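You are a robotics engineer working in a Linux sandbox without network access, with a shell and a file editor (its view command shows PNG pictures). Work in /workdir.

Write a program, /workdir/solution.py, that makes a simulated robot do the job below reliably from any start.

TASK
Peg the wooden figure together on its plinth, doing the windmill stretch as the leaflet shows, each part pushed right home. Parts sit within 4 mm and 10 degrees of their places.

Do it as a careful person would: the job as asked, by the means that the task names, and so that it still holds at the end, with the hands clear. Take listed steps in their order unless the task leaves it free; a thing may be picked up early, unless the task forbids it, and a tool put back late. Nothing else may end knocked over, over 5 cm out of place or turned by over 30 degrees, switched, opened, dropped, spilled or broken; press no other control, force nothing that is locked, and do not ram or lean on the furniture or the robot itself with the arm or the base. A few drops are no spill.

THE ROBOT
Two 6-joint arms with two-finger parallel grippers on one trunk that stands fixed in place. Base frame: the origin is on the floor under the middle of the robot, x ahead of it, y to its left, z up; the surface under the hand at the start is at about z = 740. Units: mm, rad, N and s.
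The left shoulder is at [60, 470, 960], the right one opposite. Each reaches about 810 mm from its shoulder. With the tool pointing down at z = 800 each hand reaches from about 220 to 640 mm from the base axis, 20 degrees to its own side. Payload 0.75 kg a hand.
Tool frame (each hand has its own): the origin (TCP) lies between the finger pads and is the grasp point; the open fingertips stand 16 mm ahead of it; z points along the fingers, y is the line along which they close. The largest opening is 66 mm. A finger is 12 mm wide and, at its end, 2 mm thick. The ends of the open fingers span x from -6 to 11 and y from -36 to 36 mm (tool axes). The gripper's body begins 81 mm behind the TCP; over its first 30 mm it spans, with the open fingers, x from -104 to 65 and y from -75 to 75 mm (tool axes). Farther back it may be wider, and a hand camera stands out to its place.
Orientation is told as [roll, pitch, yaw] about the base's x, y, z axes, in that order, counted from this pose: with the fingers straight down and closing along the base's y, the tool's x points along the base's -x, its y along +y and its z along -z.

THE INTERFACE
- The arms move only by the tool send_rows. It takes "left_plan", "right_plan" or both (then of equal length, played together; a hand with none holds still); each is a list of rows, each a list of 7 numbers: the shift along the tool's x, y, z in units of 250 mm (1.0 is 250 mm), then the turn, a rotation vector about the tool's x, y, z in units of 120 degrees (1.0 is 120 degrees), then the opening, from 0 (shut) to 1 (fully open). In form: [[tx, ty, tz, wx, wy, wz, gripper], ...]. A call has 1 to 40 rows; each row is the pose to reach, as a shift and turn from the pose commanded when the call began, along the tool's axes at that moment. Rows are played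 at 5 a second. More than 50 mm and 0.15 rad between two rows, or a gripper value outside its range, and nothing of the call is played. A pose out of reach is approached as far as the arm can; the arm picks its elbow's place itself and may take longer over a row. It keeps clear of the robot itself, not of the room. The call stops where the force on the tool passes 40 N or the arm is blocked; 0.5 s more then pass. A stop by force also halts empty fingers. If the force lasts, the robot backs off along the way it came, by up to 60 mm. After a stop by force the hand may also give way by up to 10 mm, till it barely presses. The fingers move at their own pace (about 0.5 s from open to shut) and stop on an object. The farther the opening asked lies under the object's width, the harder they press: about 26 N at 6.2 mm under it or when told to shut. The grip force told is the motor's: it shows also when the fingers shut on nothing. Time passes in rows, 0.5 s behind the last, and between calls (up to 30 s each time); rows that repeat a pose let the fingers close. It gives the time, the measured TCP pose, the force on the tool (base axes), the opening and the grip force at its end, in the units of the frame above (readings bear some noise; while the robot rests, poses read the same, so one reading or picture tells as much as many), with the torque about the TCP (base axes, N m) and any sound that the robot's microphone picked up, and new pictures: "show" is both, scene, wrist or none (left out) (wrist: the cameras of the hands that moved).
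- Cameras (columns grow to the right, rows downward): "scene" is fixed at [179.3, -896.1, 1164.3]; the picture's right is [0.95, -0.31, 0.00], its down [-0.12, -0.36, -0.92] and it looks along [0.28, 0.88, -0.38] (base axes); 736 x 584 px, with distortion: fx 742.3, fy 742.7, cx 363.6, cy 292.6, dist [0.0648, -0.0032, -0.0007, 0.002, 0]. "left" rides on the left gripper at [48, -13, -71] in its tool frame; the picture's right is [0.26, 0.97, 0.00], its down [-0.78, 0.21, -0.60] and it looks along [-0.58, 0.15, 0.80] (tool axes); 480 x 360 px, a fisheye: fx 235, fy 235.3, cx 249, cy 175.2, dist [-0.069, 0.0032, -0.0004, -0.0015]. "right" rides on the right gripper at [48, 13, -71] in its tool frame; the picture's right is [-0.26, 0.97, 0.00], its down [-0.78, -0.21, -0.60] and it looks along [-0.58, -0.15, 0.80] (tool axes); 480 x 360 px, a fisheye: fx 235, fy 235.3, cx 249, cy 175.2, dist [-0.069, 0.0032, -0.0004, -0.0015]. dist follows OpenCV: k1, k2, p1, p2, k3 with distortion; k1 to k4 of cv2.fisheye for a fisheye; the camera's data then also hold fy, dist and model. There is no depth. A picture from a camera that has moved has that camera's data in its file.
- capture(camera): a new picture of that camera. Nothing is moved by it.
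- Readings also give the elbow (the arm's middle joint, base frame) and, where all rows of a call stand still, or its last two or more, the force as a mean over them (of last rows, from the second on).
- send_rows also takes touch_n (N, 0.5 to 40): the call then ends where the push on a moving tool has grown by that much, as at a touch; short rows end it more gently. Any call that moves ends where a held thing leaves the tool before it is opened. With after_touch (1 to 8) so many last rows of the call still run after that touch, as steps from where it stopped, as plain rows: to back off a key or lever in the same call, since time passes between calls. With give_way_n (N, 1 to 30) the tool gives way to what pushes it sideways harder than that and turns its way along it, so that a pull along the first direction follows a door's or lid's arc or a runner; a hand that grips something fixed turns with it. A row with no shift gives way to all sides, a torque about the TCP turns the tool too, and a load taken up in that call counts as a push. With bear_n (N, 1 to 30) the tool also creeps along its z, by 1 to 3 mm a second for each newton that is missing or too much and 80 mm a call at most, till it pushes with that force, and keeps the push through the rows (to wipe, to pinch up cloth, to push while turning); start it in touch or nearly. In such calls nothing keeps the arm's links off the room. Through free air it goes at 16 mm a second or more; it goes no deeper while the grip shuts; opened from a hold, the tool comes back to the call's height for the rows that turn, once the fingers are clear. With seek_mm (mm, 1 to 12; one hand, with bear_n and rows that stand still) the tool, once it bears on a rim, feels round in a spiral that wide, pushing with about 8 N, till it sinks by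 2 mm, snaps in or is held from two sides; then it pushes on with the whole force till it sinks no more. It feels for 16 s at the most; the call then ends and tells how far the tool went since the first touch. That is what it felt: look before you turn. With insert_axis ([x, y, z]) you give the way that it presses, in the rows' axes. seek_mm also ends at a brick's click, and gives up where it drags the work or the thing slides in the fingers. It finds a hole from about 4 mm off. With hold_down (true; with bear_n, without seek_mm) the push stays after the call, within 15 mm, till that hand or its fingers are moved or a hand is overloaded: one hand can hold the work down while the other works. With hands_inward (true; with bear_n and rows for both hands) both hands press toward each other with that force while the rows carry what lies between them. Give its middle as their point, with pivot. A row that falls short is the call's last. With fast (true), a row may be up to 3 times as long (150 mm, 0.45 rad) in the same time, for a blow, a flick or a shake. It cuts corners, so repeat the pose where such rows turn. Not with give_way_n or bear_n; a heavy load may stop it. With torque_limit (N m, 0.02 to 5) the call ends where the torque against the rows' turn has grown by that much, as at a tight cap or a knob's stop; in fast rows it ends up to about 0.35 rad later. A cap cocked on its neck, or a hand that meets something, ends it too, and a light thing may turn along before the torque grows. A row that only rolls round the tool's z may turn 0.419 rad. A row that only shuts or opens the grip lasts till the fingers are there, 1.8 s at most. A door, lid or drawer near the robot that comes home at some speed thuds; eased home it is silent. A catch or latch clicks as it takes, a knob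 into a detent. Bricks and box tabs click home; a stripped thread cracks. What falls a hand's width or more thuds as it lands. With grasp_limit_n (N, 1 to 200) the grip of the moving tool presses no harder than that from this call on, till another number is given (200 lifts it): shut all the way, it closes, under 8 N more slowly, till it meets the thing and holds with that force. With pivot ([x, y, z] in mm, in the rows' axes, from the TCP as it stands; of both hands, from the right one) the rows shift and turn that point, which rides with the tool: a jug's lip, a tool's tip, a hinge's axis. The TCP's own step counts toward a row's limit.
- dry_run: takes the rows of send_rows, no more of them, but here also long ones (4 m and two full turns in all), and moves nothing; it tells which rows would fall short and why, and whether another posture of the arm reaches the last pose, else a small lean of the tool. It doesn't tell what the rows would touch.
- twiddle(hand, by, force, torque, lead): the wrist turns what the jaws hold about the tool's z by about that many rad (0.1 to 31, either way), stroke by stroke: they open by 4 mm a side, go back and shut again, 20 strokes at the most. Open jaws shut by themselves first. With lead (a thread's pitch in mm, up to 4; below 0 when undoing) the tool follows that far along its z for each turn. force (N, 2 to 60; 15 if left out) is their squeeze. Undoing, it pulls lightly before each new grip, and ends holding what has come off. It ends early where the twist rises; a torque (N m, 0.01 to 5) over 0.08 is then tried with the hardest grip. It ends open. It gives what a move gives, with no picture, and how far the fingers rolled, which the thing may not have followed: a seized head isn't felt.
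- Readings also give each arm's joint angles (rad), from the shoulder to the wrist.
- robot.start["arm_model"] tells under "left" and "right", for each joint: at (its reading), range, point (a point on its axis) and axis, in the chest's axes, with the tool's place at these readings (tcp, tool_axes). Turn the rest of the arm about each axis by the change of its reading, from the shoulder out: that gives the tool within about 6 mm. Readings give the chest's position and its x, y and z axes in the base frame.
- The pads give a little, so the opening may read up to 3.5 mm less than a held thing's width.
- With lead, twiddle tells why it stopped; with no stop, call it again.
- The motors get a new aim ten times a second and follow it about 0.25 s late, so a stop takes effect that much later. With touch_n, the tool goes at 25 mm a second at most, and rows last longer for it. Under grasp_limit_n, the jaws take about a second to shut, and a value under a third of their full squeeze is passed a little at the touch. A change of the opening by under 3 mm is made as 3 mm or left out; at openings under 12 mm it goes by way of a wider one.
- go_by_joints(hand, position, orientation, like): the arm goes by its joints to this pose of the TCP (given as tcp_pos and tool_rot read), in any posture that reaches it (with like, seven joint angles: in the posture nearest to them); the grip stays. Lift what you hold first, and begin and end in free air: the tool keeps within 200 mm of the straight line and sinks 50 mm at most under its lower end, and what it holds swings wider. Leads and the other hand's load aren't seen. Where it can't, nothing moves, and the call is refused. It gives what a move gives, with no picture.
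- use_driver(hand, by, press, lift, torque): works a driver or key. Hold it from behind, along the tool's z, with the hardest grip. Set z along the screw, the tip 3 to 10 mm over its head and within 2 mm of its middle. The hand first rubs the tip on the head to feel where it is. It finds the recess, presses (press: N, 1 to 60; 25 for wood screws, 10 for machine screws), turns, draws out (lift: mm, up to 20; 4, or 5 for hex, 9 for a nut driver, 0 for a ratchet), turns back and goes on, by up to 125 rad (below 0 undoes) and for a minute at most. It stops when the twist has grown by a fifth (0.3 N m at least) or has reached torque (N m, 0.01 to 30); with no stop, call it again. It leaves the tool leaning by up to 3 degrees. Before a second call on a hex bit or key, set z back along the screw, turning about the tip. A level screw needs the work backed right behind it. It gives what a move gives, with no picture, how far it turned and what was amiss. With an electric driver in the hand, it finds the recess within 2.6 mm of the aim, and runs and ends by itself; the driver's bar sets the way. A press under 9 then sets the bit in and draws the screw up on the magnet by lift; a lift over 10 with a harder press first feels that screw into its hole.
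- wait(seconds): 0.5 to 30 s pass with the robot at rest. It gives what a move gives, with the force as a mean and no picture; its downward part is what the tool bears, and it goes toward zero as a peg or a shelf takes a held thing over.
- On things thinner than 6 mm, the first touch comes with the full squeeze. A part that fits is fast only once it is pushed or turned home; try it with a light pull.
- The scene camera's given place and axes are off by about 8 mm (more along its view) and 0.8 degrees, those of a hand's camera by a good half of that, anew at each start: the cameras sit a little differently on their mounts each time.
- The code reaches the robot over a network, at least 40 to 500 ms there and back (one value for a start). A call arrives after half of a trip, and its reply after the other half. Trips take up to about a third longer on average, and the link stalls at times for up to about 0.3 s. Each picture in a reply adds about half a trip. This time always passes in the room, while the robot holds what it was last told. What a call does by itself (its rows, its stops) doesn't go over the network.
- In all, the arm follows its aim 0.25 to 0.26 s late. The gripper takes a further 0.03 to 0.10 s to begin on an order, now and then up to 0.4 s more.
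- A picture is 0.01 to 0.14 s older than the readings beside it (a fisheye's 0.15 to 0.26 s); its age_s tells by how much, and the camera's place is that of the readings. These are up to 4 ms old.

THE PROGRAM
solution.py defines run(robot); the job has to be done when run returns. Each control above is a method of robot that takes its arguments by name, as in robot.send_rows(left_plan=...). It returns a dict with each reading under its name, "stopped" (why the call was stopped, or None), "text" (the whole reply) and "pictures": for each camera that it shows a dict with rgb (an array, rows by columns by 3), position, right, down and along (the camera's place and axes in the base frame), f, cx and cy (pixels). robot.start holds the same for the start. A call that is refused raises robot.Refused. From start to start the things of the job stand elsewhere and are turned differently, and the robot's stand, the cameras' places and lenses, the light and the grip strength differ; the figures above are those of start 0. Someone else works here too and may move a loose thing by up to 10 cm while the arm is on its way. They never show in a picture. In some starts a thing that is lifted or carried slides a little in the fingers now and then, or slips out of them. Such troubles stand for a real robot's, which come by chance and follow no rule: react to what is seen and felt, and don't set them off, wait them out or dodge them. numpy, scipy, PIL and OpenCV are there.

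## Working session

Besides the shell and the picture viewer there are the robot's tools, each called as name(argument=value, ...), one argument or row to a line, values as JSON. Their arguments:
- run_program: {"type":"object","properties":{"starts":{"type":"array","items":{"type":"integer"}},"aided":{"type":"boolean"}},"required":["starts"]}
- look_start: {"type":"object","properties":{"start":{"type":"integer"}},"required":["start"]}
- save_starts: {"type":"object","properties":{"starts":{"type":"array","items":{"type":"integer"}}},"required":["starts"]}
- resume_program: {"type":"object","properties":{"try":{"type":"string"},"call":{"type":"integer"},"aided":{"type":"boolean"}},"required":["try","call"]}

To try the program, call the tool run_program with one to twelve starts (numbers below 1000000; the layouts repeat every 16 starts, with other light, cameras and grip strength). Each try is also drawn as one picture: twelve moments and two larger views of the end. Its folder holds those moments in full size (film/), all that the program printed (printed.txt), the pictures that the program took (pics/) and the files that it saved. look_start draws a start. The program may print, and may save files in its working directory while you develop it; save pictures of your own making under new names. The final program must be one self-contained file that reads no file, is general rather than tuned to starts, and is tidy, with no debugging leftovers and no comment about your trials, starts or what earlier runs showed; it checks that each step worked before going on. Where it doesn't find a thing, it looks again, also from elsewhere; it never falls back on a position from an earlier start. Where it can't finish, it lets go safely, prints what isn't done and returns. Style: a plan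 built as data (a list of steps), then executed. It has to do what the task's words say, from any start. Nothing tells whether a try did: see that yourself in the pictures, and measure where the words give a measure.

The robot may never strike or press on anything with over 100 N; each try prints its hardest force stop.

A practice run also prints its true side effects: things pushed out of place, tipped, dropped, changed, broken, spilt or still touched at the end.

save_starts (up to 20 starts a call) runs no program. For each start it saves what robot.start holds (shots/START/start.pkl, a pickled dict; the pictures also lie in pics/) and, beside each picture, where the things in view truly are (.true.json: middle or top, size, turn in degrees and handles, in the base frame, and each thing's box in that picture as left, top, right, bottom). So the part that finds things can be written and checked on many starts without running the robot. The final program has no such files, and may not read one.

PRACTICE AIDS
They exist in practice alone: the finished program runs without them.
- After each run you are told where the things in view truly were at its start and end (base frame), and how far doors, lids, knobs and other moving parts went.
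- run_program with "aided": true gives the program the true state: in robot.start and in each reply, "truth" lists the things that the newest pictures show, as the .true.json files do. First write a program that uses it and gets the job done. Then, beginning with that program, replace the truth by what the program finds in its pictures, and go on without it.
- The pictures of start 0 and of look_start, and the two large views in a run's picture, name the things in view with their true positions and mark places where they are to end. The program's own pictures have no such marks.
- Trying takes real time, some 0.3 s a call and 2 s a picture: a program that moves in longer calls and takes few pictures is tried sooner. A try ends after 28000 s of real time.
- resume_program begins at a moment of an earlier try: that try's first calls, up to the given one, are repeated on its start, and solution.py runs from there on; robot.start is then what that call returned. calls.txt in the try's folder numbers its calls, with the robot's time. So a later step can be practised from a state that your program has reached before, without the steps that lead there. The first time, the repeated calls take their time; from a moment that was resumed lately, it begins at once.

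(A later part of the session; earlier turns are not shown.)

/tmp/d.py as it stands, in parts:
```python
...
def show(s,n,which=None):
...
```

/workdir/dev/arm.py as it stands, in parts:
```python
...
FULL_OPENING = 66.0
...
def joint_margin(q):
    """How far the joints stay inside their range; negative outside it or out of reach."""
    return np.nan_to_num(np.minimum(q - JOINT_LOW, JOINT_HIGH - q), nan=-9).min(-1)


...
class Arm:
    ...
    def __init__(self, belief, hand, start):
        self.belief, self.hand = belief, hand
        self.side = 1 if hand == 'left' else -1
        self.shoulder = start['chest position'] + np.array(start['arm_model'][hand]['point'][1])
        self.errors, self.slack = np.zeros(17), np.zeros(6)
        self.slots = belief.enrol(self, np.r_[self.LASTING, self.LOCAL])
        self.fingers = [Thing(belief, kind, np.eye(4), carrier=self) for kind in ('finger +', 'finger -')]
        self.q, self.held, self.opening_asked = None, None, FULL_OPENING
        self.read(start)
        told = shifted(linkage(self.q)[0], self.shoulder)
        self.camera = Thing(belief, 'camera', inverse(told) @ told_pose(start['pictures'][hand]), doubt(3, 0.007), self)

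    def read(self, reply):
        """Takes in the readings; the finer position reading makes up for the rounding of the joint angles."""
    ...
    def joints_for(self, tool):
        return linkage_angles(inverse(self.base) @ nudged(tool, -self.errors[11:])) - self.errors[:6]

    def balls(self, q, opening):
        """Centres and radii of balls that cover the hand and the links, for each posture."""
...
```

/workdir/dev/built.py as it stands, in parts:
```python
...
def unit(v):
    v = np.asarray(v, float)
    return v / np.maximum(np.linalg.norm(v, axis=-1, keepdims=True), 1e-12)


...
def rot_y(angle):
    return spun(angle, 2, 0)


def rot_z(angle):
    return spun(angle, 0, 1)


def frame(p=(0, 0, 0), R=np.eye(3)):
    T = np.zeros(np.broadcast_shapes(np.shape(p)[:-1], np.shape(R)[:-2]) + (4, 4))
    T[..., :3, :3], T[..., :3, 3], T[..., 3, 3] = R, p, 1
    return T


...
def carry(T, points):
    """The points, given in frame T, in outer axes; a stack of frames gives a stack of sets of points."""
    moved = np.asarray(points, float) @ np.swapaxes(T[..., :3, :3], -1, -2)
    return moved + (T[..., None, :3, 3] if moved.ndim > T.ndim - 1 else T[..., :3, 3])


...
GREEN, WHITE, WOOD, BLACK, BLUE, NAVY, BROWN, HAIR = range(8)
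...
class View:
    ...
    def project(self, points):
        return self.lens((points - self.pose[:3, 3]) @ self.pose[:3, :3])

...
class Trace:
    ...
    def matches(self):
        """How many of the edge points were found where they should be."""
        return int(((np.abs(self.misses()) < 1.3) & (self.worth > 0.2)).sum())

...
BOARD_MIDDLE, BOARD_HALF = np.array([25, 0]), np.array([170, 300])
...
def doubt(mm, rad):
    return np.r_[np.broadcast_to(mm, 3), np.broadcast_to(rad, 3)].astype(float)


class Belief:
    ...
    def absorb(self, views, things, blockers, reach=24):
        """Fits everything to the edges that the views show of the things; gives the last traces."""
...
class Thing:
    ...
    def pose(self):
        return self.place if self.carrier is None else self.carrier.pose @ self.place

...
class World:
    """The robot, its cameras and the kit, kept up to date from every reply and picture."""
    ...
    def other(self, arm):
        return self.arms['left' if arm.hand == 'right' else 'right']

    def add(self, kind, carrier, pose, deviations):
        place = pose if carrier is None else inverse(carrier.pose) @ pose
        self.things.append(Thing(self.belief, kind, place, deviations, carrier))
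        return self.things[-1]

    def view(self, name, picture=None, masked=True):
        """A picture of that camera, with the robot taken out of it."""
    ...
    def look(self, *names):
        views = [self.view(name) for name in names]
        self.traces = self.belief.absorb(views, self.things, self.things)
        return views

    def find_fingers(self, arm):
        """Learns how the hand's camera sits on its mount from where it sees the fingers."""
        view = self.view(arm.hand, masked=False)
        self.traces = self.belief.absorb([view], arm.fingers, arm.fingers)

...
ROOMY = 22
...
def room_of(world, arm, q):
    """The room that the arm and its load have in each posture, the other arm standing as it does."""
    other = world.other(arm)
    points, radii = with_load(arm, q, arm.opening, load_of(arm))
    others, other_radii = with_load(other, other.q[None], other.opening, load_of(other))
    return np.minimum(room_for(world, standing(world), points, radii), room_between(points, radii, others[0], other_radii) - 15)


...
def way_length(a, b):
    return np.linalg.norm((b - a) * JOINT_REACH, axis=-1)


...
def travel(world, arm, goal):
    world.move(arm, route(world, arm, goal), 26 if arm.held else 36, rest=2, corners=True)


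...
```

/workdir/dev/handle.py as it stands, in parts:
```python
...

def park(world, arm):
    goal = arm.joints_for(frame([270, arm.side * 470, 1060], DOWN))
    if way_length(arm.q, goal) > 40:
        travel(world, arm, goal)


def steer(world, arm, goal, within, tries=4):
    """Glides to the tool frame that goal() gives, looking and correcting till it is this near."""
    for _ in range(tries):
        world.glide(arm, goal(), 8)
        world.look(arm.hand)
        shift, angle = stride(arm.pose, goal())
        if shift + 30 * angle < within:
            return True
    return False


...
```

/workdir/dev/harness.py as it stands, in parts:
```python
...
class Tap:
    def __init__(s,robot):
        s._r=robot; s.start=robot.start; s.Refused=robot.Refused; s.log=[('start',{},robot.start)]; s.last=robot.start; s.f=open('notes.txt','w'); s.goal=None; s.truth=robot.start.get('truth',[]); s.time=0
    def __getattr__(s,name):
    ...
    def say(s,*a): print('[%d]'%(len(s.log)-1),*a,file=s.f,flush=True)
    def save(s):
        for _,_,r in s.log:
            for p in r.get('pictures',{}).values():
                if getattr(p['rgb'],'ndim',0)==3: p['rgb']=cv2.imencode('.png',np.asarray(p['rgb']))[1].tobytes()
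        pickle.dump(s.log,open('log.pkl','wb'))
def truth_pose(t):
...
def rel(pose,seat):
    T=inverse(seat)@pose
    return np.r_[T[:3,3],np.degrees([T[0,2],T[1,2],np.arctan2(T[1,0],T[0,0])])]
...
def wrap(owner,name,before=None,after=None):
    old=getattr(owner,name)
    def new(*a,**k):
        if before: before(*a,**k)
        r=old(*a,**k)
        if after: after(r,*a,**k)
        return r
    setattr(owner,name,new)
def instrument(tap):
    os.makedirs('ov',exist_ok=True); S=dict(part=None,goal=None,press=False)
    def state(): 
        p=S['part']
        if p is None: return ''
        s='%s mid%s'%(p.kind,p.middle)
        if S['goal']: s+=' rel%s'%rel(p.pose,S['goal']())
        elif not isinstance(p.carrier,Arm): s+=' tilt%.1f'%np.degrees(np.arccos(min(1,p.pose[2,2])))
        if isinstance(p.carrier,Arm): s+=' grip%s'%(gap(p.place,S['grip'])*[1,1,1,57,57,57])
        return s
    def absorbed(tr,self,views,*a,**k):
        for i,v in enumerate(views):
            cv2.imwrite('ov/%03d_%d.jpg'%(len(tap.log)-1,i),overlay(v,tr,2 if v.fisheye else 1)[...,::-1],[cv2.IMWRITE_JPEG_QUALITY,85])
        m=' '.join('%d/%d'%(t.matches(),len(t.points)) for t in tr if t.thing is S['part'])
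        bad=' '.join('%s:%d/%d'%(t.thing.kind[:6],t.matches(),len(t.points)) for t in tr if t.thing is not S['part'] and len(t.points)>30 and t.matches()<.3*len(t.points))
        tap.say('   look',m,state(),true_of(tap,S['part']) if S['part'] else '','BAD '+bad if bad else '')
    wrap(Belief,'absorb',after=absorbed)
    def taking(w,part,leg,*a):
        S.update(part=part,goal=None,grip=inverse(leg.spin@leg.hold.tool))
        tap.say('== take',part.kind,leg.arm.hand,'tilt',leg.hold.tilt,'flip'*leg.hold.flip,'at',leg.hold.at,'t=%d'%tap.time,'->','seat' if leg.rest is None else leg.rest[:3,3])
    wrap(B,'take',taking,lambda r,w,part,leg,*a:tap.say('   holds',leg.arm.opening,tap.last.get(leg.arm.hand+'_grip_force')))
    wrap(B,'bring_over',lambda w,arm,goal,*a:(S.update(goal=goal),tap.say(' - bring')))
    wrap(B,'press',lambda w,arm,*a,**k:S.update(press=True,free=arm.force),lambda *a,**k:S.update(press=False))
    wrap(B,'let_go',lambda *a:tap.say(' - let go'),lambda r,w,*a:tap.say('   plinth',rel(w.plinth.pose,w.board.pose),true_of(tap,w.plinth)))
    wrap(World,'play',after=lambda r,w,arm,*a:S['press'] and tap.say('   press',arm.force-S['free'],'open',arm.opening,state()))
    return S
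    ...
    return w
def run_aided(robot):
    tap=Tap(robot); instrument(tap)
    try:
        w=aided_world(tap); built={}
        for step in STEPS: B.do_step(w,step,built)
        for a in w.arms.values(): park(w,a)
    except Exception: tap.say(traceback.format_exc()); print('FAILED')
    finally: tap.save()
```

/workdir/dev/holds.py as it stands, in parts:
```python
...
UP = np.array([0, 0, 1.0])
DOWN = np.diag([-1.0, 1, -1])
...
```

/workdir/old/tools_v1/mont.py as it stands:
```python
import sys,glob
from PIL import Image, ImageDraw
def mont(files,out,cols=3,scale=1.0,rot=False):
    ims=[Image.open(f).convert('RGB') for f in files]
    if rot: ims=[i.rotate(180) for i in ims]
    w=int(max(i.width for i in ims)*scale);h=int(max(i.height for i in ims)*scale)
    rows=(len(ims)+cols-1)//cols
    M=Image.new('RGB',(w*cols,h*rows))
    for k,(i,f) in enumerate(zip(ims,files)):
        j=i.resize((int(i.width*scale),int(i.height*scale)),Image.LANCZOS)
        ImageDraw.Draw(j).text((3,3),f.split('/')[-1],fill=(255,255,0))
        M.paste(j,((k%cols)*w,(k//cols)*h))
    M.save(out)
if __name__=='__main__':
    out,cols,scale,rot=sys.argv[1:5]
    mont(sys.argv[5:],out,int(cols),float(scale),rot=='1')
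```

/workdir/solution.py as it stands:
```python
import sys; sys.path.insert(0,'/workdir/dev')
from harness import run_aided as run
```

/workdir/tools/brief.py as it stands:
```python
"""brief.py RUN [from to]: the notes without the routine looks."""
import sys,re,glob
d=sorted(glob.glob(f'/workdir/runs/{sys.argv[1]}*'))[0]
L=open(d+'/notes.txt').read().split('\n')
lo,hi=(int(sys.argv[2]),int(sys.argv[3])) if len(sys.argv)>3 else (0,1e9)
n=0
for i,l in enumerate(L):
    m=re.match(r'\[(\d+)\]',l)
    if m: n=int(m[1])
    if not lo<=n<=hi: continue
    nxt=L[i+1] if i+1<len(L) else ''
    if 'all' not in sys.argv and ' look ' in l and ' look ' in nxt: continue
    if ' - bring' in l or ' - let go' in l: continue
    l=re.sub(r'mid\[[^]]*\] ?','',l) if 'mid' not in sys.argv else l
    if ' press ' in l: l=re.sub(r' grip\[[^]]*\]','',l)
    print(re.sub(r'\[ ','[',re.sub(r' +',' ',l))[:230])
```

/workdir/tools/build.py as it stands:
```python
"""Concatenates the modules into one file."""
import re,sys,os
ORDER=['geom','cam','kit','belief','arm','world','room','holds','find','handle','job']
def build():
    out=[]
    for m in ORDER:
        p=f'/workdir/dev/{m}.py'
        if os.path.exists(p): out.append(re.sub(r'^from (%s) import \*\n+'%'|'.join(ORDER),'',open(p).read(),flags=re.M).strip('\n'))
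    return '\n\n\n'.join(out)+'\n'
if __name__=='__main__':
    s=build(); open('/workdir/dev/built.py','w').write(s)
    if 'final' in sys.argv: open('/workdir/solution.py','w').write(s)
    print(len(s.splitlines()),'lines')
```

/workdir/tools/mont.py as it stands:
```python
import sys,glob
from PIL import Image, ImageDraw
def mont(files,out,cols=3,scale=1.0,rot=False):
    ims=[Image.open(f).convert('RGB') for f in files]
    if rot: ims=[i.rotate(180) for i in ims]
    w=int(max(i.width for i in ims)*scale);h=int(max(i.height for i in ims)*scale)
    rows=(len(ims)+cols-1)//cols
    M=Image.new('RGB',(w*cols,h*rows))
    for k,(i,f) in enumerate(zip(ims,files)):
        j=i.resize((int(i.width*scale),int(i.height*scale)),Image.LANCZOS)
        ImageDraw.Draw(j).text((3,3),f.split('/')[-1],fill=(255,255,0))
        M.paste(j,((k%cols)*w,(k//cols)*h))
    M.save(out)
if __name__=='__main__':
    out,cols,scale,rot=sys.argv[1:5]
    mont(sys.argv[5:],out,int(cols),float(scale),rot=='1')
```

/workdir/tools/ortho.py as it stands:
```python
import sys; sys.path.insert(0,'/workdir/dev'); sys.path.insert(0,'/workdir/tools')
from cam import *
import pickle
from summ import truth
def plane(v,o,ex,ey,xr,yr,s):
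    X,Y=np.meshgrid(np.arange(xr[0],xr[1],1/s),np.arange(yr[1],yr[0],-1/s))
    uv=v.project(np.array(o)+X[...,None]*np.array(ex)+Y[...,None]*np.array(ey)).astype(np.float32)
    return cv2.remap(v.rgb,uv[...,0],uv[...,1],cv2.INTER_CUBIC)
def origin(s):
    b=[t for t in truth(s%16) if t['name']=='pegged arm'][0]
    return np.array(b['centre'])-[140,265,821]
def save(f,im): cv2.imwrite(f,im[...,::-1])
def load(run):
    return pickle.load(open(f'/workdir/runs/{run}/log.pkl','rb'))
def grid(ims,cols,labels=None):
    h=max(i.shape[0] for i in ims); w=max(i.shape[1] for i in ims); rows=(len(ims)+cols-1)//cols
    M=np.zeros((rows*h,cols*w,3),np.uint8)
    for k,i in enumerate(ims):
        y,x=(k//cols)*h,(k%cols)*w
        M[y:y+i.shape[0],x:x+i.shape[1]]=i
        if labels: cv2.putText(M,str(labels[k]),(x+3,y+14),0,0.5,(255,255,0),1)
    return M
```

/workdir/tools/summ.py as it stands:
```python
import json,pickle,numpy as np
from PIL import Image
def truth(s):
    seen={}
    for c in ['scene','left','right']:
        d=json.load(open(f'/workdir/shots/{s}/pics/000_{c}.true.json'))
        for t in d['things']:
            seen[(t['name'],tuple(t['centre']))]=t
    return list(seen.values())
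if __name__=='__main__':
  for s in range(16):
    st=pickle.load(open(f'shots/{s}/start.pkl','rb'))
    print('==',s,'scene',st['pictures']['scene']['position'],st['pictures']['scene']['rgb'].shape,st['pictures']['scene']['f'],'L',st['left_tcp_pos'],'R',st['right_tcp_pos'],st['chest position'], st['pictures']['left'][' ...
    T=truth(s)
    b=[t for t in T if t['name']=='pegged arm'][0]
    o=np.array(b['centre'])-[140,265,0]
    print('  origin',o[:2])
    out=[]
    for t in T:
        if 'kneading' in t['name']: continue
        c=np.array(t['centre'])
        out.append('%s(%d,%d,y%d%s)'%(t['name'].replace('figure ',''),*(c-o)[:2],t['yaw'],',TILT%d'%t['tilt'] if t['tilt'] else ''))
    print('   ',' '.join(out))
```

```bash
cd /workdir && ls runs/012_start2/ov | tr '\n' ' ' | cut -c1-900; python3 tools/mont.py /tmp/m.png 2 0.8 0 runs/012_start2/ov/{092_0,092_1,187_0,081_0}.jpg
```

```text
001_0.jpg 002_0.jpg 002_1.jpg 002_2.jpg 005_0.jpg 007_0.jpg 009_0.jpg 012_0.jpg 014_0.jpg 017_0.jpg 017_1.jpg 019_0.jpg 022_0.jpg 022_1.jpg 029_0.jpg 029_1.jpg 033_0.jpg 033_1.jpg 036_0.jpg 038_0.jpg 040_0.jpg 043_0.jpg 045_0.jpg 048_0.jpg 048_1.jpg 050_0.jpg 053_0.jpg 053_1.jpg 056_0.jpg 056_1.jpg 059_0.jpg 059_1.jpg 066_0.jpg 066_1.jpg 070_0.jpg 070_1.jpg 072_0.jpg 074_0.jpg 076_0.jpg 079_0.jpg 081_0.jpg 084_0.jpg 084_1.jpg 086_0.jpg 089_0.jpg 089_1.jpg 092_0.jpg 092_1.jpg 099_0.jpg 099_1.jpg 103_0.jpg 103_1.jpg 106_0.jpg 108_0.jpg 110_0.jpg 113_0.jpg 115_0.jpg 118_0.jpg 118_1.jpg 120_0.jpg 123_0.jpg 123_1.jpg 129_0.jpg 129_1.jpg 132_0.jpg 134_0.jpg 136_0.jpg 138_0.jpg 140_0.jpg 142_0.jpg 145_0.jpg 147_0.jpg 151_0.jpg 151_1.jpg 153_0.jpg 156_0.jpg 156_1.jpg 163_0.jpg 163_1.jpg 167_0.jpg 167_1.jpg 170_0.jpg 172_0.jpg 174_0.jpg 177_0.jpg 179_0.jpg 182_0.jpg 182_1.jpg 184_0.jpg 187_0.jpg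 
```

View /tmp/m.png

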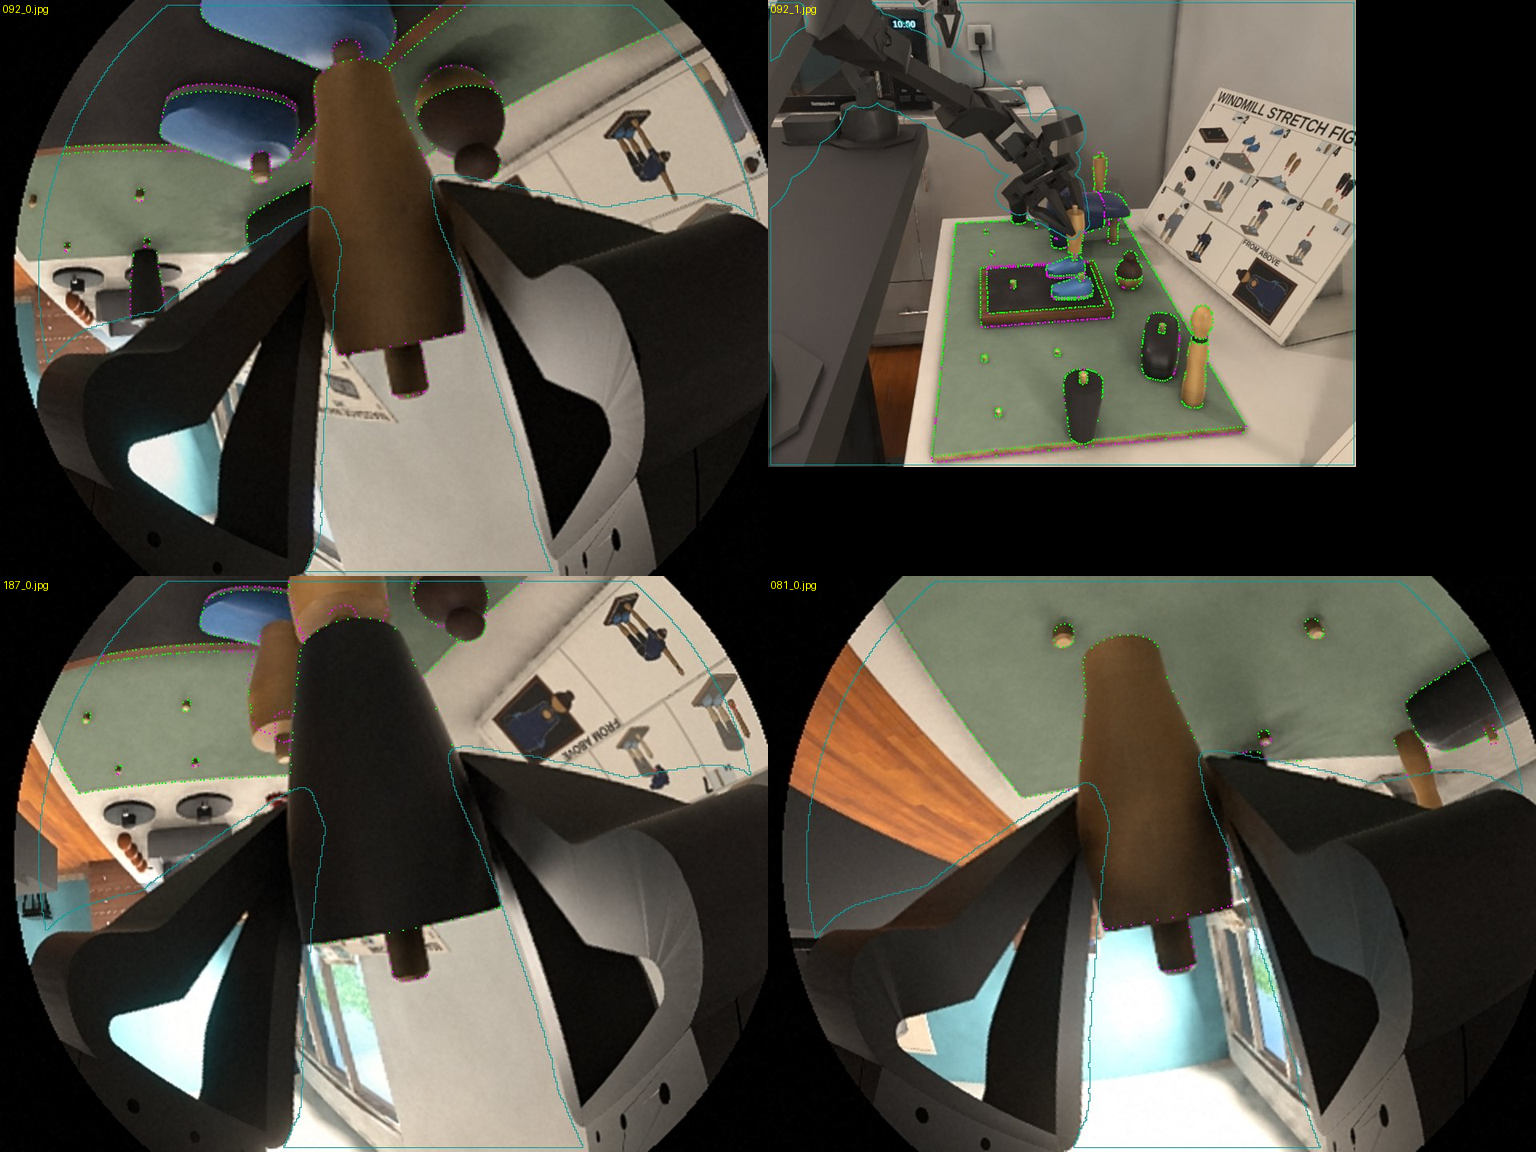

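```bash
cd /workdir
cat > dev/find.py <<'EOF'
from holds import *

# ---------------------------------------------------------------- finding the board

BOARD_TOP = 749


def guess_board(views):
    """The rough frame of the kit board: a green oblong with the plinth's black mat on it, and how well it fits."""
    cell, height = 6, 18
    x, y = np.meshgrid(np.arange(-50, 1050, cell), np.arange(-800, 800, cell), indexing='ij')
    maps = []
    for colour, z in ((GREEN, 0), (BLACK, height)):
        points = np.dstack([x, y, np.full(x.shape, BOARD_TOP + z)])
        cells = [(view, view.cells(view.project(points))) for view in views]
        votes = sum((2 * view.chance[colour][at] - 1) * view.clear[at] for view, at in cells)
        maps.append((votes / np.maximum(1, sum(view.clear[at] for view, at in cells)) ** 0.5).astype(np.float32))
    offsets = np.dstack(np.meshgrid(*[np.arange(-68, 69) * cell] * 2, indexing='ij'))
    best = -np.inf, None
    for yaw in np.radians(np.arange(-180, 180, 5)):
        local = offsets @ rot_z(yaw)[:2, :2]
        beyond = (np.abs(local - BOARD_MIDDLE) - BOARD_HALF).max(-1)
        mat, plinth = (np.abs(local) < (85, 65)).all(-1), (np.abs(local) < (100, 80)).all(-1)
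        green = np.where(beyond < 0, 1 - 2.0 * plinth, -0.5 * (beyond < 45))
        fit = (cv2.filter2D(maps[0], -1, green, borderType=cv2.BORDER_CONSTANT)
               + cv2.filter2D(maps[1], -1, 2.0 * mat, borderType=cv2.BORDER_CONSTANT)) / (np.abs(green).sum() + 2 * mat.sum())
        at = np.unravel_index(np.argmax(fit), fit.shape)
        if fit[at] > best[0]:
            best = fit[at], frame([x[at], y[at], BOARD_TOP], rot_z(yaw))
    return best
EOF
python3 tools/build.py; cat > /tmp/e.py <<'EOF'
import sys; sys.path[:0]=['/workdir/dev','/workdir/tools']
from harness import *
from summ import truth
import ortho
ims=[]
for s in range(16):
    class F: pass
    f=F(); f.start=pickle.load(open(f'/workdir/shots/{s}/start.pkl','rb')); w=World(f); T=truth(s); t0=time.time()
    o=[np.array(t['centre'])-[140,265,72] for t in T if t['name']=='pegged arm'][0]
    views=[w.view(c,p) for c,p in f.start['pictures'].items()]
    fit,P=guess_board(views); e0=rel(P,frame(o))
    w.board=w.add('board',None,P,doubt([18,18,3],[1e-4,1e-4,.05])); w.plinth=w.add('plinth',w.board,P,doubt([1,1,.1],[1e-4,1e-4,.01]))
    tr=w.belief.absorb(views,w.things,w.things,30)
    print(s,'%.2f'%fit,e0[[0,1,5]],rel(w.board.pose,frame(o))[[0,1,2,5]],[(t.view.camera is w.cameras['scene'] and 'S' or 'w')+'%d/%d'%(t.matches(),len(t.points)) for t in tr],'%.1fs'%(time.time()-t0),[np.round(v.green,2).tolist() for v in views if not v.fisheye])
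EOF
python3 /tmp/e.py
```

```text
1344 lines
0 0.71 [ 8. -3.  0.] [ 3.1  6.9 -0.1 -0.3] ['S269/592', 'S207/344', 'w183/243', 'w278/289', 'w116/188', 'w154/168'] 3.3s [[4.570000171661377, 0.12999999523162842, 0.11999999731779099]]
1 0.72 [-2. -9.  0.] [ 2.9 -3.6  0.6  0.2] ['S381/637', 'S199/352', 'w148/287', 'w131/182', 'w88/237', 'w68/94'] 0.9s [[4.400000095367432, -0.0, 0.14000000059604645]]
2 0.81 [-4.  5.  0.] [0.5 0.7 0.8 0.2] ['S345/578', 'S190/327', 'w116/230', 'w185/191', 'w101/166', 'w106/170'] 0.9s [[4.820000171661377, 0.12999999523162842, 0.11999999731779099]]
3 0.45 [ -8. -27.   0.] [-9.8  5.   0.2 -0.6] ['S284/385', 'S109/229', 'w20/63', 'w12/19', 'w77/206', 'w27/52'] 0.8s [[4.369999885559082, 0.14000000059604645, 0.10999999940395355]]
4 0.69 [12. 21.  0.] [-0.6  5.1 -0.   0.4] ['S355/621', 'S171/311', 'w163/242', 'w266/281', 'w0/11'] 0.8s [[4.46999979019165, 0.05000000074505806, 0.11999999731779099]]
5 0.73 [24.  3.  0.] [ 0.6  1.  -0.6 -0.4] ['S341/580', 'S196/298', 'w138/272', 'w153/196', 'w115/268', 'w120/128'] 0.9s [[4.670000076293945, 0.23999999463558197, 0.15000000596046448]]
6 0.57 [ -2. -17.   0.] [ 2.2 -1.1 -1.6  0.2] ['S346/604', 'S173/344', 'w128/297', 'w119/176', 'w84/223', 'w67/98'] 0.9s [[4.570000171661377, 0.029999999329447746, 0.12999999523162842]]
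7 0.57 [ 0. -5.  0.] [ 5.6  0.9  0.6 -0.2] ['S205/340', 'S40/119', 'w16/65', 'w0/0', 'w80/229', 'w107/122'] 0.8s [[4.519999980926514, 0.1599999964237213, 0.11999999731779099]]
8 0.54 [ 0. 11.  0.] [ 7.7  2.1 -0.5  0.5] ['S272/481', 'S151/255', 'w12/58', 'w0/0', 'w75/242', 'w121/131'] 0.8s [[4.550000190734863, 0.17000000178813934, 0.11999999731779099]]
9 0.52 [24.  1.  0.] [10.5  3.3  0.5  0.5] ['S396/541', 'S120/300', 'w27/41', 'w147/293', 'w87/131'] 0.9s [[4.28000020980835, 0.12999999523162842, 0.12999999523162842]]
10 0.74 [ 6. -5.  0.] [ 2.6  4.3 -0.1  0. ] ['S295/475', 'S119/233', 'w108/269', 'w218/249', 'w71/190', 'w101/146'] 0.9s [[4.449999809265137, 0.0, 0.14000000059604645]]
11 0.64 [ 2. -1.  0.] [ 2.2  9.  -0.7 -0. ] ['S273/530', 'S161/270', 'w142/203', 'w193/233', 'w0/0'] 0.8s [[4.579999923706055, 0.07999999821186066, 0.10999999940395355]]
12 0.36 [-18.  -5.   0.] [-7.7  2.  -0.1 -0. ] ['S231/391', 'S55/170', 'w14/71', 'w0/0', 'w112/223', 'w123/130'] 0.8s [[4.5, 0.17000000178813934, 0.10000000149011612]]
13 0.93 [-4. -1.  0.] [ 1.  -0.5 -0.5  0.2] ['S325/549', 'S207/287', 'w144/242', 'w170/189', 'w117/191', 'w120/177'] 0.9s [[4.539999961853027, -0.009999999776482582, 0.11999999731779099]]
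14 0.70 [8. 3. 0.] [  5.1 -10.   -1.    0.1] ['S305/491', 'S116/321', 'w238/300', 'w297/337', 'w94/203', 'w117/150'] 0.9s [[4.730000019073486, 0.07000000029802322, 0.15000000596046448]]
15 0.62 [ 0. -3.  0.] [ 3.  -6.8 -0.2  0.4] ['S355/628', 'S182/339', 'w157/224', 'w237/261', 'w81/221', 'w101/124'] 0.9s [[4.510000228881836, -0.07000000029802322, 0.11999999731779099]]
```

```bash
cd /workdir && cat >> dev/find.py <<'EOF'


# ---------------------------------------------------------------- looking about


def park(world, arm):
    """Takes the arm aside, to where it hides least of the board from the scene camera."""
    if arm.parked is None:
        spots = np.array([(x, arm.side * y, z) for x, y in ((290, 470), (280, 560), (240, 630), (280, 380)) for z in (1040, 1130)])
        postures = arm.joints_for(frame(spots, DOWN))
        centres, radii = arm.balls(postures, FULL_OPENING)
        eye = world.cameras['scene'].pose[:3, 3]
        targets = [(x, y, z) for x in (-100, 25, 150) for y in (-250, -100, 0, 100, 250) for z in (20, 20 + 200 * (y == 0))]
        rays, centres = unit(carry(world.board.pose, targets) - eye), centres[:, radii > 0] - eye
        hidden = (np.linalg.norm(np.cross(centres[:, :, None], rays), axis=-1) < radii[radii > 0, None]).any(1).sum(1)
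        arm.parked = postures[np.argmin(hidden + 0.3 * np.arange(len(spots)) + 99 * (joint_margin(postures) < 0))]
    if way_length(arm.q, arm.parked) > 40:
        travel(world, arm, arm.parked)


def vantage(world, arm, target, earlier, far):
    """A posture from which the hand's camera sees the target from about this far, and from a new side."""
    heading, slant, reach = (a.ravel() for a in np.meshgrid(np.radians(np.arange(0, 360, 15)), np.radians([15, 28, 40, 50]),
                                                            np.array([0.85, 1, 1.2]) * far))
    ways = (rot_z(heading) @ rot_y(-slant)) @ -UP
    R = rot_z(heading) @ rot_y(0.2 - slant) @ DOWN
    eyes = target - ways * reach[:, None]
    postures = arm.joints_for(frame(eyes - R @ arm.camera.place[:3, 3], R))
    novelty = np.full(len(ways), 0.7)
    for eye in earlier:
        novelty = np.minimum(novelty, np.linalg.norm(ways - unit(target - eye), axis=1))
    costs = (way_length(arm.q, postures) / 4000 + np.abs(reach / far - 1) / 2 + np.abs(slant - 0.6) / 3
             + np.abs(postures[:, [3, 5]]).sum(1) / 12 - novelty)
    usable = np.flatnonzero(joint_margin(postures) > 0.05)
    for i in usable[np.argsort(costs[usable])]:
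        if room_of(world, arm, postures[i:i + 1])[0] >= ROOMY:
            return postures[i]
    return None


def look_over(world, arm, targets, far=360):
    """Views of each of these places from the hand's camera; the belief is corrected by what they show."""
    views = []
    arm.opening_asked = FULL_OPENING
    for target in targets:
        posture = vantage(world, arm, target, [view.pose[:3, 3] for view in views], far)
        if posture is not None:
            travel(world, arm, posture)
            views += world.look(arm.hand)
    return views
EOF
python3 - <<'EOF'
p='/workdir/dev/arm.py'; s=open(p).read()
s=s.replace("self.q, self.held, self.opening_asked = None, None, FULL_OPENING","self.q, self.held, self.parked, self.opening_asked = None, None, None, FULL_OPENING")
open(p,'w').write(s)
p='/workdir/dev/handle.py'; s=open(p).read()
s=s[:s.index('def park(')]+s[s.index('def steer('):]
s=s.replace('from holds import','from find import')
open(p,'w').write(s)
p='/workdir/dev/harness.py'; s=open(p).read()
s=s.replace("""    def absorbed(tr,self,views,*a,**k):
        for i,v in enumerate(views):
""","""    def absorbed(tr,self,views,*a,**k):
        for i,v in enumerate(views):
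            if tap.world: tap.views.append(dict(call=len(tap.log)-1,camera=[n for n,c in tap.world.cameras.items() if c is v.camera][0],picture={k:(x if k!='rgb' else cv2.imencode('.png',v.rgb)[1].tobytes()) for k,x in v.picture.items()},pose=v.pose,clear=np.packbits(v.clear),green=v.green,things=[(t.kind,t.pose) for t in tap.world.things]))
""").replace("s.time=0","s.time=0; s.views=[]; s.world=None")
s=s.replace("""                if getattr(p['rgb'],'ndim',0)==3: p['rgb']=cv2.imencode('.png',np.asarray(p['rgb']))[1].tobytes()
""","""                p['rgb']=None
        pickle.dump(s.views,open('views.pkl','wb'))
""")
s=s.replace("    wrap(Belief,'absorb',after=absorbed)\n","""    wrap(Belief,'absorb',after=absorbed)
    wrap(View,'__init__',after=lambda r,v,p,*a:setattr(v,'picture',p))
    wrap(World,'__init__',after=lambda r,w,*a:setattr(tap,'world',w))
""")
s+='''def run_survey(robot):
    tap=Tap(robot); instrument(tap)
    try:
        w=World(tap)
        for a in w.arms.values(): w.find_fingers(a)
        views=[w.view(c,p) for c,p in tap.start['pictures'].items()]
        fit,P=guess_board(views)
        w.board=w.add('board',None,P,doubt([18,18,3],[1e-4,1e-4,.05])); w.plinth=w.add('plinth',w.board,P,doubt([1,1,.1],[1e-4,1e-4,.01]))
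        w.belief.absorb(views,w.things,w.things,30)
        for a in w.arms.values():
            park(w,w.other(a))
            look_over(w,a,carry(w.board.pose,[(25,a.side*y,20) for y in (170,170,0)]))
        park(w,a); w.look('scene')
    except Exception: tap.say(traceback.format_exc()); print('FAILED')
    finally: tap.save()
'''
open(p,'w').write(s)
EOF
python3 tools/build.py; sed -i 's/run_aided/run_survey/' solution.py
```

```text
1388 lines
```

run_program(
  starts=[3,7,11,14],
)

```text
start 3: the program ran to its end; ended at 39 s after 18 calls; force stops 0; side effects: none; picture: runs/013_start3/film.png
truly, at the start (base frame, mm): toy shoe middle [428.0, 56.0, 766.0], turned -14.0 degrees; toy shoe middle [351.0, -138.0, 762.0], turned -1.0 degrees; figure shin middle [391.0, 148.0, 787.0], turned -72.0 degrees; figure shin middle [604.0, -304.0, 787.0], turned -64.0 degrees; figure thigh middle [481.0, 140.0, 789.0], turned -171.0 degrees; figure thigh middle [686.0, -273.0, 789.0], turned 35.0 degrees; hip block middle [668.0, -153.0, 771.0], turned 90.0 degrees; pegged arm middle [650.0, 140.0, 821.0], turned -90.0 degrees; figure trunk middle [598.0, 50.0, 807.0], turned -90.0 degrees; wristband arm middle [660.0, -380.0, 813.0], turned -90.0 degrees; figure head middle [458.0, -281.0, 780.0], turned -66.0 degrees; massage knob middle [391.0, -740.0, 753.0], turned 90.0 degrees; massage knob middle [391.0, -680.0, 753.0], turned 90.0 degrees; massage knob middle [391.0, -800.0, 753.0], turned 90.0 degrees; massage knob middle [391.0, -620.0, 753.0], turned 90.0 degrees; machine housing middle [511.0, -710.0, 765.0], turned -90.0 degrees
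truly, at the end (base frame, mm): toy shoe middle [428.0, 56.0, 766.0], turned -14.0 degrees; toy shoe middle [351.0, -138.0, 762.0], turned -1.0 degrees; figure shin middle [391.0, 148.0, 787.0], turned -72.0 degrees; figure shin middle [604.0, -304.0, 787.0], turned -64.0 degrees; figure thigh middle [481.0, 140.0, 789.0], turned -171.0 degrees; figure thigh middle [686.0, -273.0, 789.0], turned 35.0 degrees; hip block middle [668.0, -153.0, 771.0], turned 90.0 degrees; pegged arm middle [650.0, 140.0, 821.0], turned -90.0 degrees; figure trunk middle [598.0, 50.0, 807.0], turned -90.0 degrees; wristband arm middle [660.0, -380.0, 813.0], turned -90.0 degrees; figure head middle [458.0, -281.0, 780.0], turned -66.0 degrees; kneading disc middle [420.0, -525.0, 751.0], turned -90.0 degrees; massage knob middle [391.0, -620.0, 753.0], turned 90.0 degrees; massage knob middle [391.0, -680.0, 753.0], turned 90.0 degrees; kneading disc middle [538.0, -525.0, 751.0], turned -90.0 degrees; massage knob middle [391.0, -740.0, 753.0], turned 90.0 degrees

start 7: the program ran to its end; ended at 55 s after 19 calls; force stops 0; side effects: none; picture: runs/013_start7/film.png
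truly, at the start (base frame, mm): toy shoe middle [378.0, 214.0, 766.0], turned 37.0 degrees; toy shoe middle [560.0, -332.0, 766.0], turned -174.0 degrees; figure shin middle [379.0, 143.0, 787.0], turned 56.0 degrees; figure shin middle [408.0, -206.0, 787.0], turned -30.0 degrees; figure thigh middle [357.0, 80.0, 789.0], turned -5.0 degrees; figure thigh middle [702.0, -349.0, 776.0], turned -104.0 degrees; hip block middle [613.0, -127.0, 771.0], turned -99.0 degrees; pegged arm middle [600.0, 190.0, 821.0], turned -90.0 degrees; figure trunk middle [548.0, 100.0, 807.0], turned -90.0 degrees; wristband arm middle [610.0, -330.0, 813.0], turned -90.0 degrees; figure head middle [355.0, -344.0, 780.0], turned 30.0 degrees; massage knob middle [341.0, -750.0, 753.0], turned 90.0 degrees; massage knob middle [341.0, -690.0, 753.0], turned 90.0 degrees; massage knob middle [341.0, -630.0, 753.0], turned 90.0 degrees; machine housing middle [461.0, -660.0, 765.0], turned -90.0 degrees; massage knob middle [341.0, -570.0, 753.0], turned 90.0 degrees
truly, at the end (base frame, mm): toy shoe middle [378.0, 214.0, 766.0], turned 37.0 degrees; toy shoe middle [560.0, -332.0, 766.0], turned -174.0 degrees; figure shin middle [379.0, 143.0, 787.0], turned 56.0 degrees; figure shin middle [408.0, -206.0, 787.0], turned -30.0 degrees; figure thigh middle [357.0, 80.0, 789.0], turned -5.0 degrees; figure thigh middle [702.0, -349.0, 776.0], turned -104.0 degrees; hip block middle [613.0, -127.0, 771.0], turned -99.0 degrees; pegged arm middle [600.0, 190.0, 821.0], turned -90.0 degrees; figure trunk middle [548.0, 100.0, 807.0], turned -90.0 degrees; wristband arm middle [610.0, -330.0, 813.0], turned -90.0 degrees; figure head middle [355.0, -344.0, 780.0], turned 30.0 degrees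; massage knob middle [341.0, -570.0, 753.0], turned 90.0 degrees; massage knob middle [341.0, -630.0, 753.0], turned 90.0 degrees; kneading disc middle [370.0, -475.0, 751.0], turned -90.0 degrees; massage knob middle [341.0, -690.0, 753.0], turned 90.0 degrees; massage knob middle [341.0, -750.0, 753.0], turned 90.0 degrees

start 11: the program ran to its end; ended at 41 s after 18 calls; force stops 0; side effects: none; picture: runs/013_start11/film.png
truly, at the start (base frame, mm): toy shoe middle [390.0, 98.0, 766.0], turned 174.0 degrees; toy shoe middle [486.0, -424.0, 766.0], turned -61.0 degrees; figure shin middle [279.0, -247.0, 787.0], turned -169.0 degrees; figure shin middle [401.0, -285.0, 787.0], turned -38.0 degrees; figure thigh middle [649.0, 89.0, 759.0], turned -86.0 degrees; figure thigh middle [267.0, -318.0, 789.0], turned -88.0 degrees; hip block middle [550.0, -320.0, 771.0], turned -90.0 degrees; pegged arm middle [550.0, 90.0, 821.0], turned -90.0 degrees; figure trunk middle [498.0, 0.0, 807.0], turned -90.0 degrees; wristband arm middle [560.0, -430.0, 813.0], turned -90.0 degrees; figure head middle [357.0, -343.0, 780.0], turned 95.0 degrees; weighted plinth middle [410.0, -175.0, 763.0], turned -90.0 degrees; figure kit board middle [435.0, -175.0, 778.0], turned -90.0 degrees; figure leaflet middle [742.0, -225.0, 873.0], turned -92.0 degrees; kneading disc middle [438.0, -575.0, 751.0], turned -90.0 degrees; idler gear middle [545.0, -560.0, 750.0], turned -90.0 degrees
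truly, at the end (base frame, mm): toy shoe middle [390.0, 98.0, 766.0], turned 174.0 degrees; toy shoe middle [486.0, -424.0, 766.0], turned -61.0 degrees; figure shin middle [279.0, -247.0, 787.0], turned -169.0 degrees; figure shin middle [401.0, -285.0, 787.0], turned -38.0 degrees; figure thigh middle [649.0, 89.0, 759.0], turned -86.0 degrees; figure thigh middle [267.0, -318.0, 789.0], turned -88.0 degrees; hip block middle [550.0, -320.0, 771.0], turned -90.0 degrees; pegged arm middle [550.0, 90.0, 821.0], turned -90.0 degrees; figure trunk middle [498.0, 0.0, 807.0], turned -90.0 degrees; wristband arm middle [560.0, -430.0, 813.0], turned -90.0 degrees; figure head middle [357.0, -343.0, 780.0], turned 95.0 degrees; kneading disc middle [320.0, -575.0, 751.0], turned -90.0 degrees; massage knob middle [291.0, -670.0, 753.0], turned 90.0 degrees; kneading disc middle [438.0, -575.0, 751.0], turned -90.0 degrees

start 14: the program ran to its end; ended at 46 s after 18 calls; force stops 0; side effects: none; picture: runs/013_start14/film.png
truly, at the start (base frame, mm): toy shoe middle [596.0, -109.0, 766.0], turned 155.0 degrees; toy shoe middle [277.0, -402.0, 766.0], turned 13.0 degrees; figure shin middle [367.0, 165.0, 787.0], turned 112.0 degrees; figure shin middle [462.0, -313.0, 787.0], turned -81.0 degrees; figure thigh middle [478.0, 150.0, 789.0], turned -25.0 degrees; figure thigh middle [374.0, -492.0, 759.0], turned -7.0 degrees; hip block middle [545.0, -255.0, 771.0], turned -2.0 degrees; pegged arm middle [550.0, 140.0, 821.0], turned -90.0 degrees; figure trunk middle [439.0, 34.0, 789.0], turned 84.0 degrees; wristband arm middle [560.0, -380.0, 813.0], turned -90.0 degrees; figure head middle [312.0, 3.0, 780.0], turned -52.0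 degrees; weighted plinth middle [410.0, -125.0, 763.0], turned -90.0 degrees; figure kit board middle [435.0, -125.0, 778.0], turned -90.0 degrees
truly, at the end (base frame, mm): toy shoe middle [596.0, -109.0, 766.0], turned 155.0 degrees; toy shoe middle [277.0, -402.0, 766.0], turned 13.0 degrees; figure shin middle [367.0, 165.0, 787.0], turned 112.0 degrees; figure shin middle [462.0, -313.0, 787.0], turned -81.0 degrees; figure thigh middle [478.0, 150.0, 789.0], turned -25.0 degrees; figure thigh middle [374.0, -492.0, 759.0], turned -7.0 degrees; hip block middle [545.0, -255.0, 771.0], turned -2.0 degrees; pegged arm middle [550.0, 140.0, 821.0], turned -90.0 degrees; figure trunk middle [439.0, 34.0, 789.0], turned 84.0 degrees; wristband arm middle [560.0, -380.0, 813.0], turned -90.0 degrees; figure head middle [312.0, 3.0, 780.0], turned -52.0 degrees; kneading disc middle [319.0, -526.0, 751.0], turned -91.0 degrees; massage knob middle [291.0, -620.0, 753.0], turned 90.0 degrees; kneading disc middle [439.0, -525.0, 751.0], turned -90.0 degrees; massage knob middle [291.0, -680.0, 753.0], turned 90.0 degrees; idler gear middle [545.0, -510.0, 750.0], turned -90.0 degrees
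```

```bash
cd /workdir; ls -la --time-style=full-iso runs/013_start*/notes.txt runs/013_start*/ov/001_0.jpg | cut -c24-; ls runs/013_start11/ov; python3 tools/mont.py /tmp/m.png 3 0.55 0 $(ls runs/013_start11/ov/* | tail -7) $(ls runs/013_start14/ov/* | tail -4 | head -1)  $(ls runs/013_start14/ov/* | tail -1)
```

```text
t   164 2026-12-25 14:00:42.815825607 +0000 runs/013_start11/notes.txt
t 63721 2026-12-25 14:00:02.586704843 +0000 runs/013_start11/ov/001_0.jpg
t   164 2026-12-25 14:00:44.698882674 +0000 runs/013_start14/notes.txt
t 90222 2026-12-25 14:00:02.069682793 +0000 runs/013_start14/ov/001_0.jpg
t   164 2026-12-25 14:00:38.652431079 +0000 runs/013_start3/notes.txt
t 84532 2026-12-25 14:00:02.557806382 +0000 runs/013_start3/ov/001_0.jpg
t   179 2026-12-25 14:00:47.877332843 +0000 runs/013_start7/notes.txt
t 62716 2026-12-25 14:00:02.479179796 +0000 runs/013_start7/ov/001_0.jpg
001_0.jpg
002_0.jpg
002_1.jpg
002_2.jpg
005_0.jpg
007_0.jpg
009_0.jpg
012_0.jpg
014_0.jpg
016_0.jpg
018_0.jpg
```

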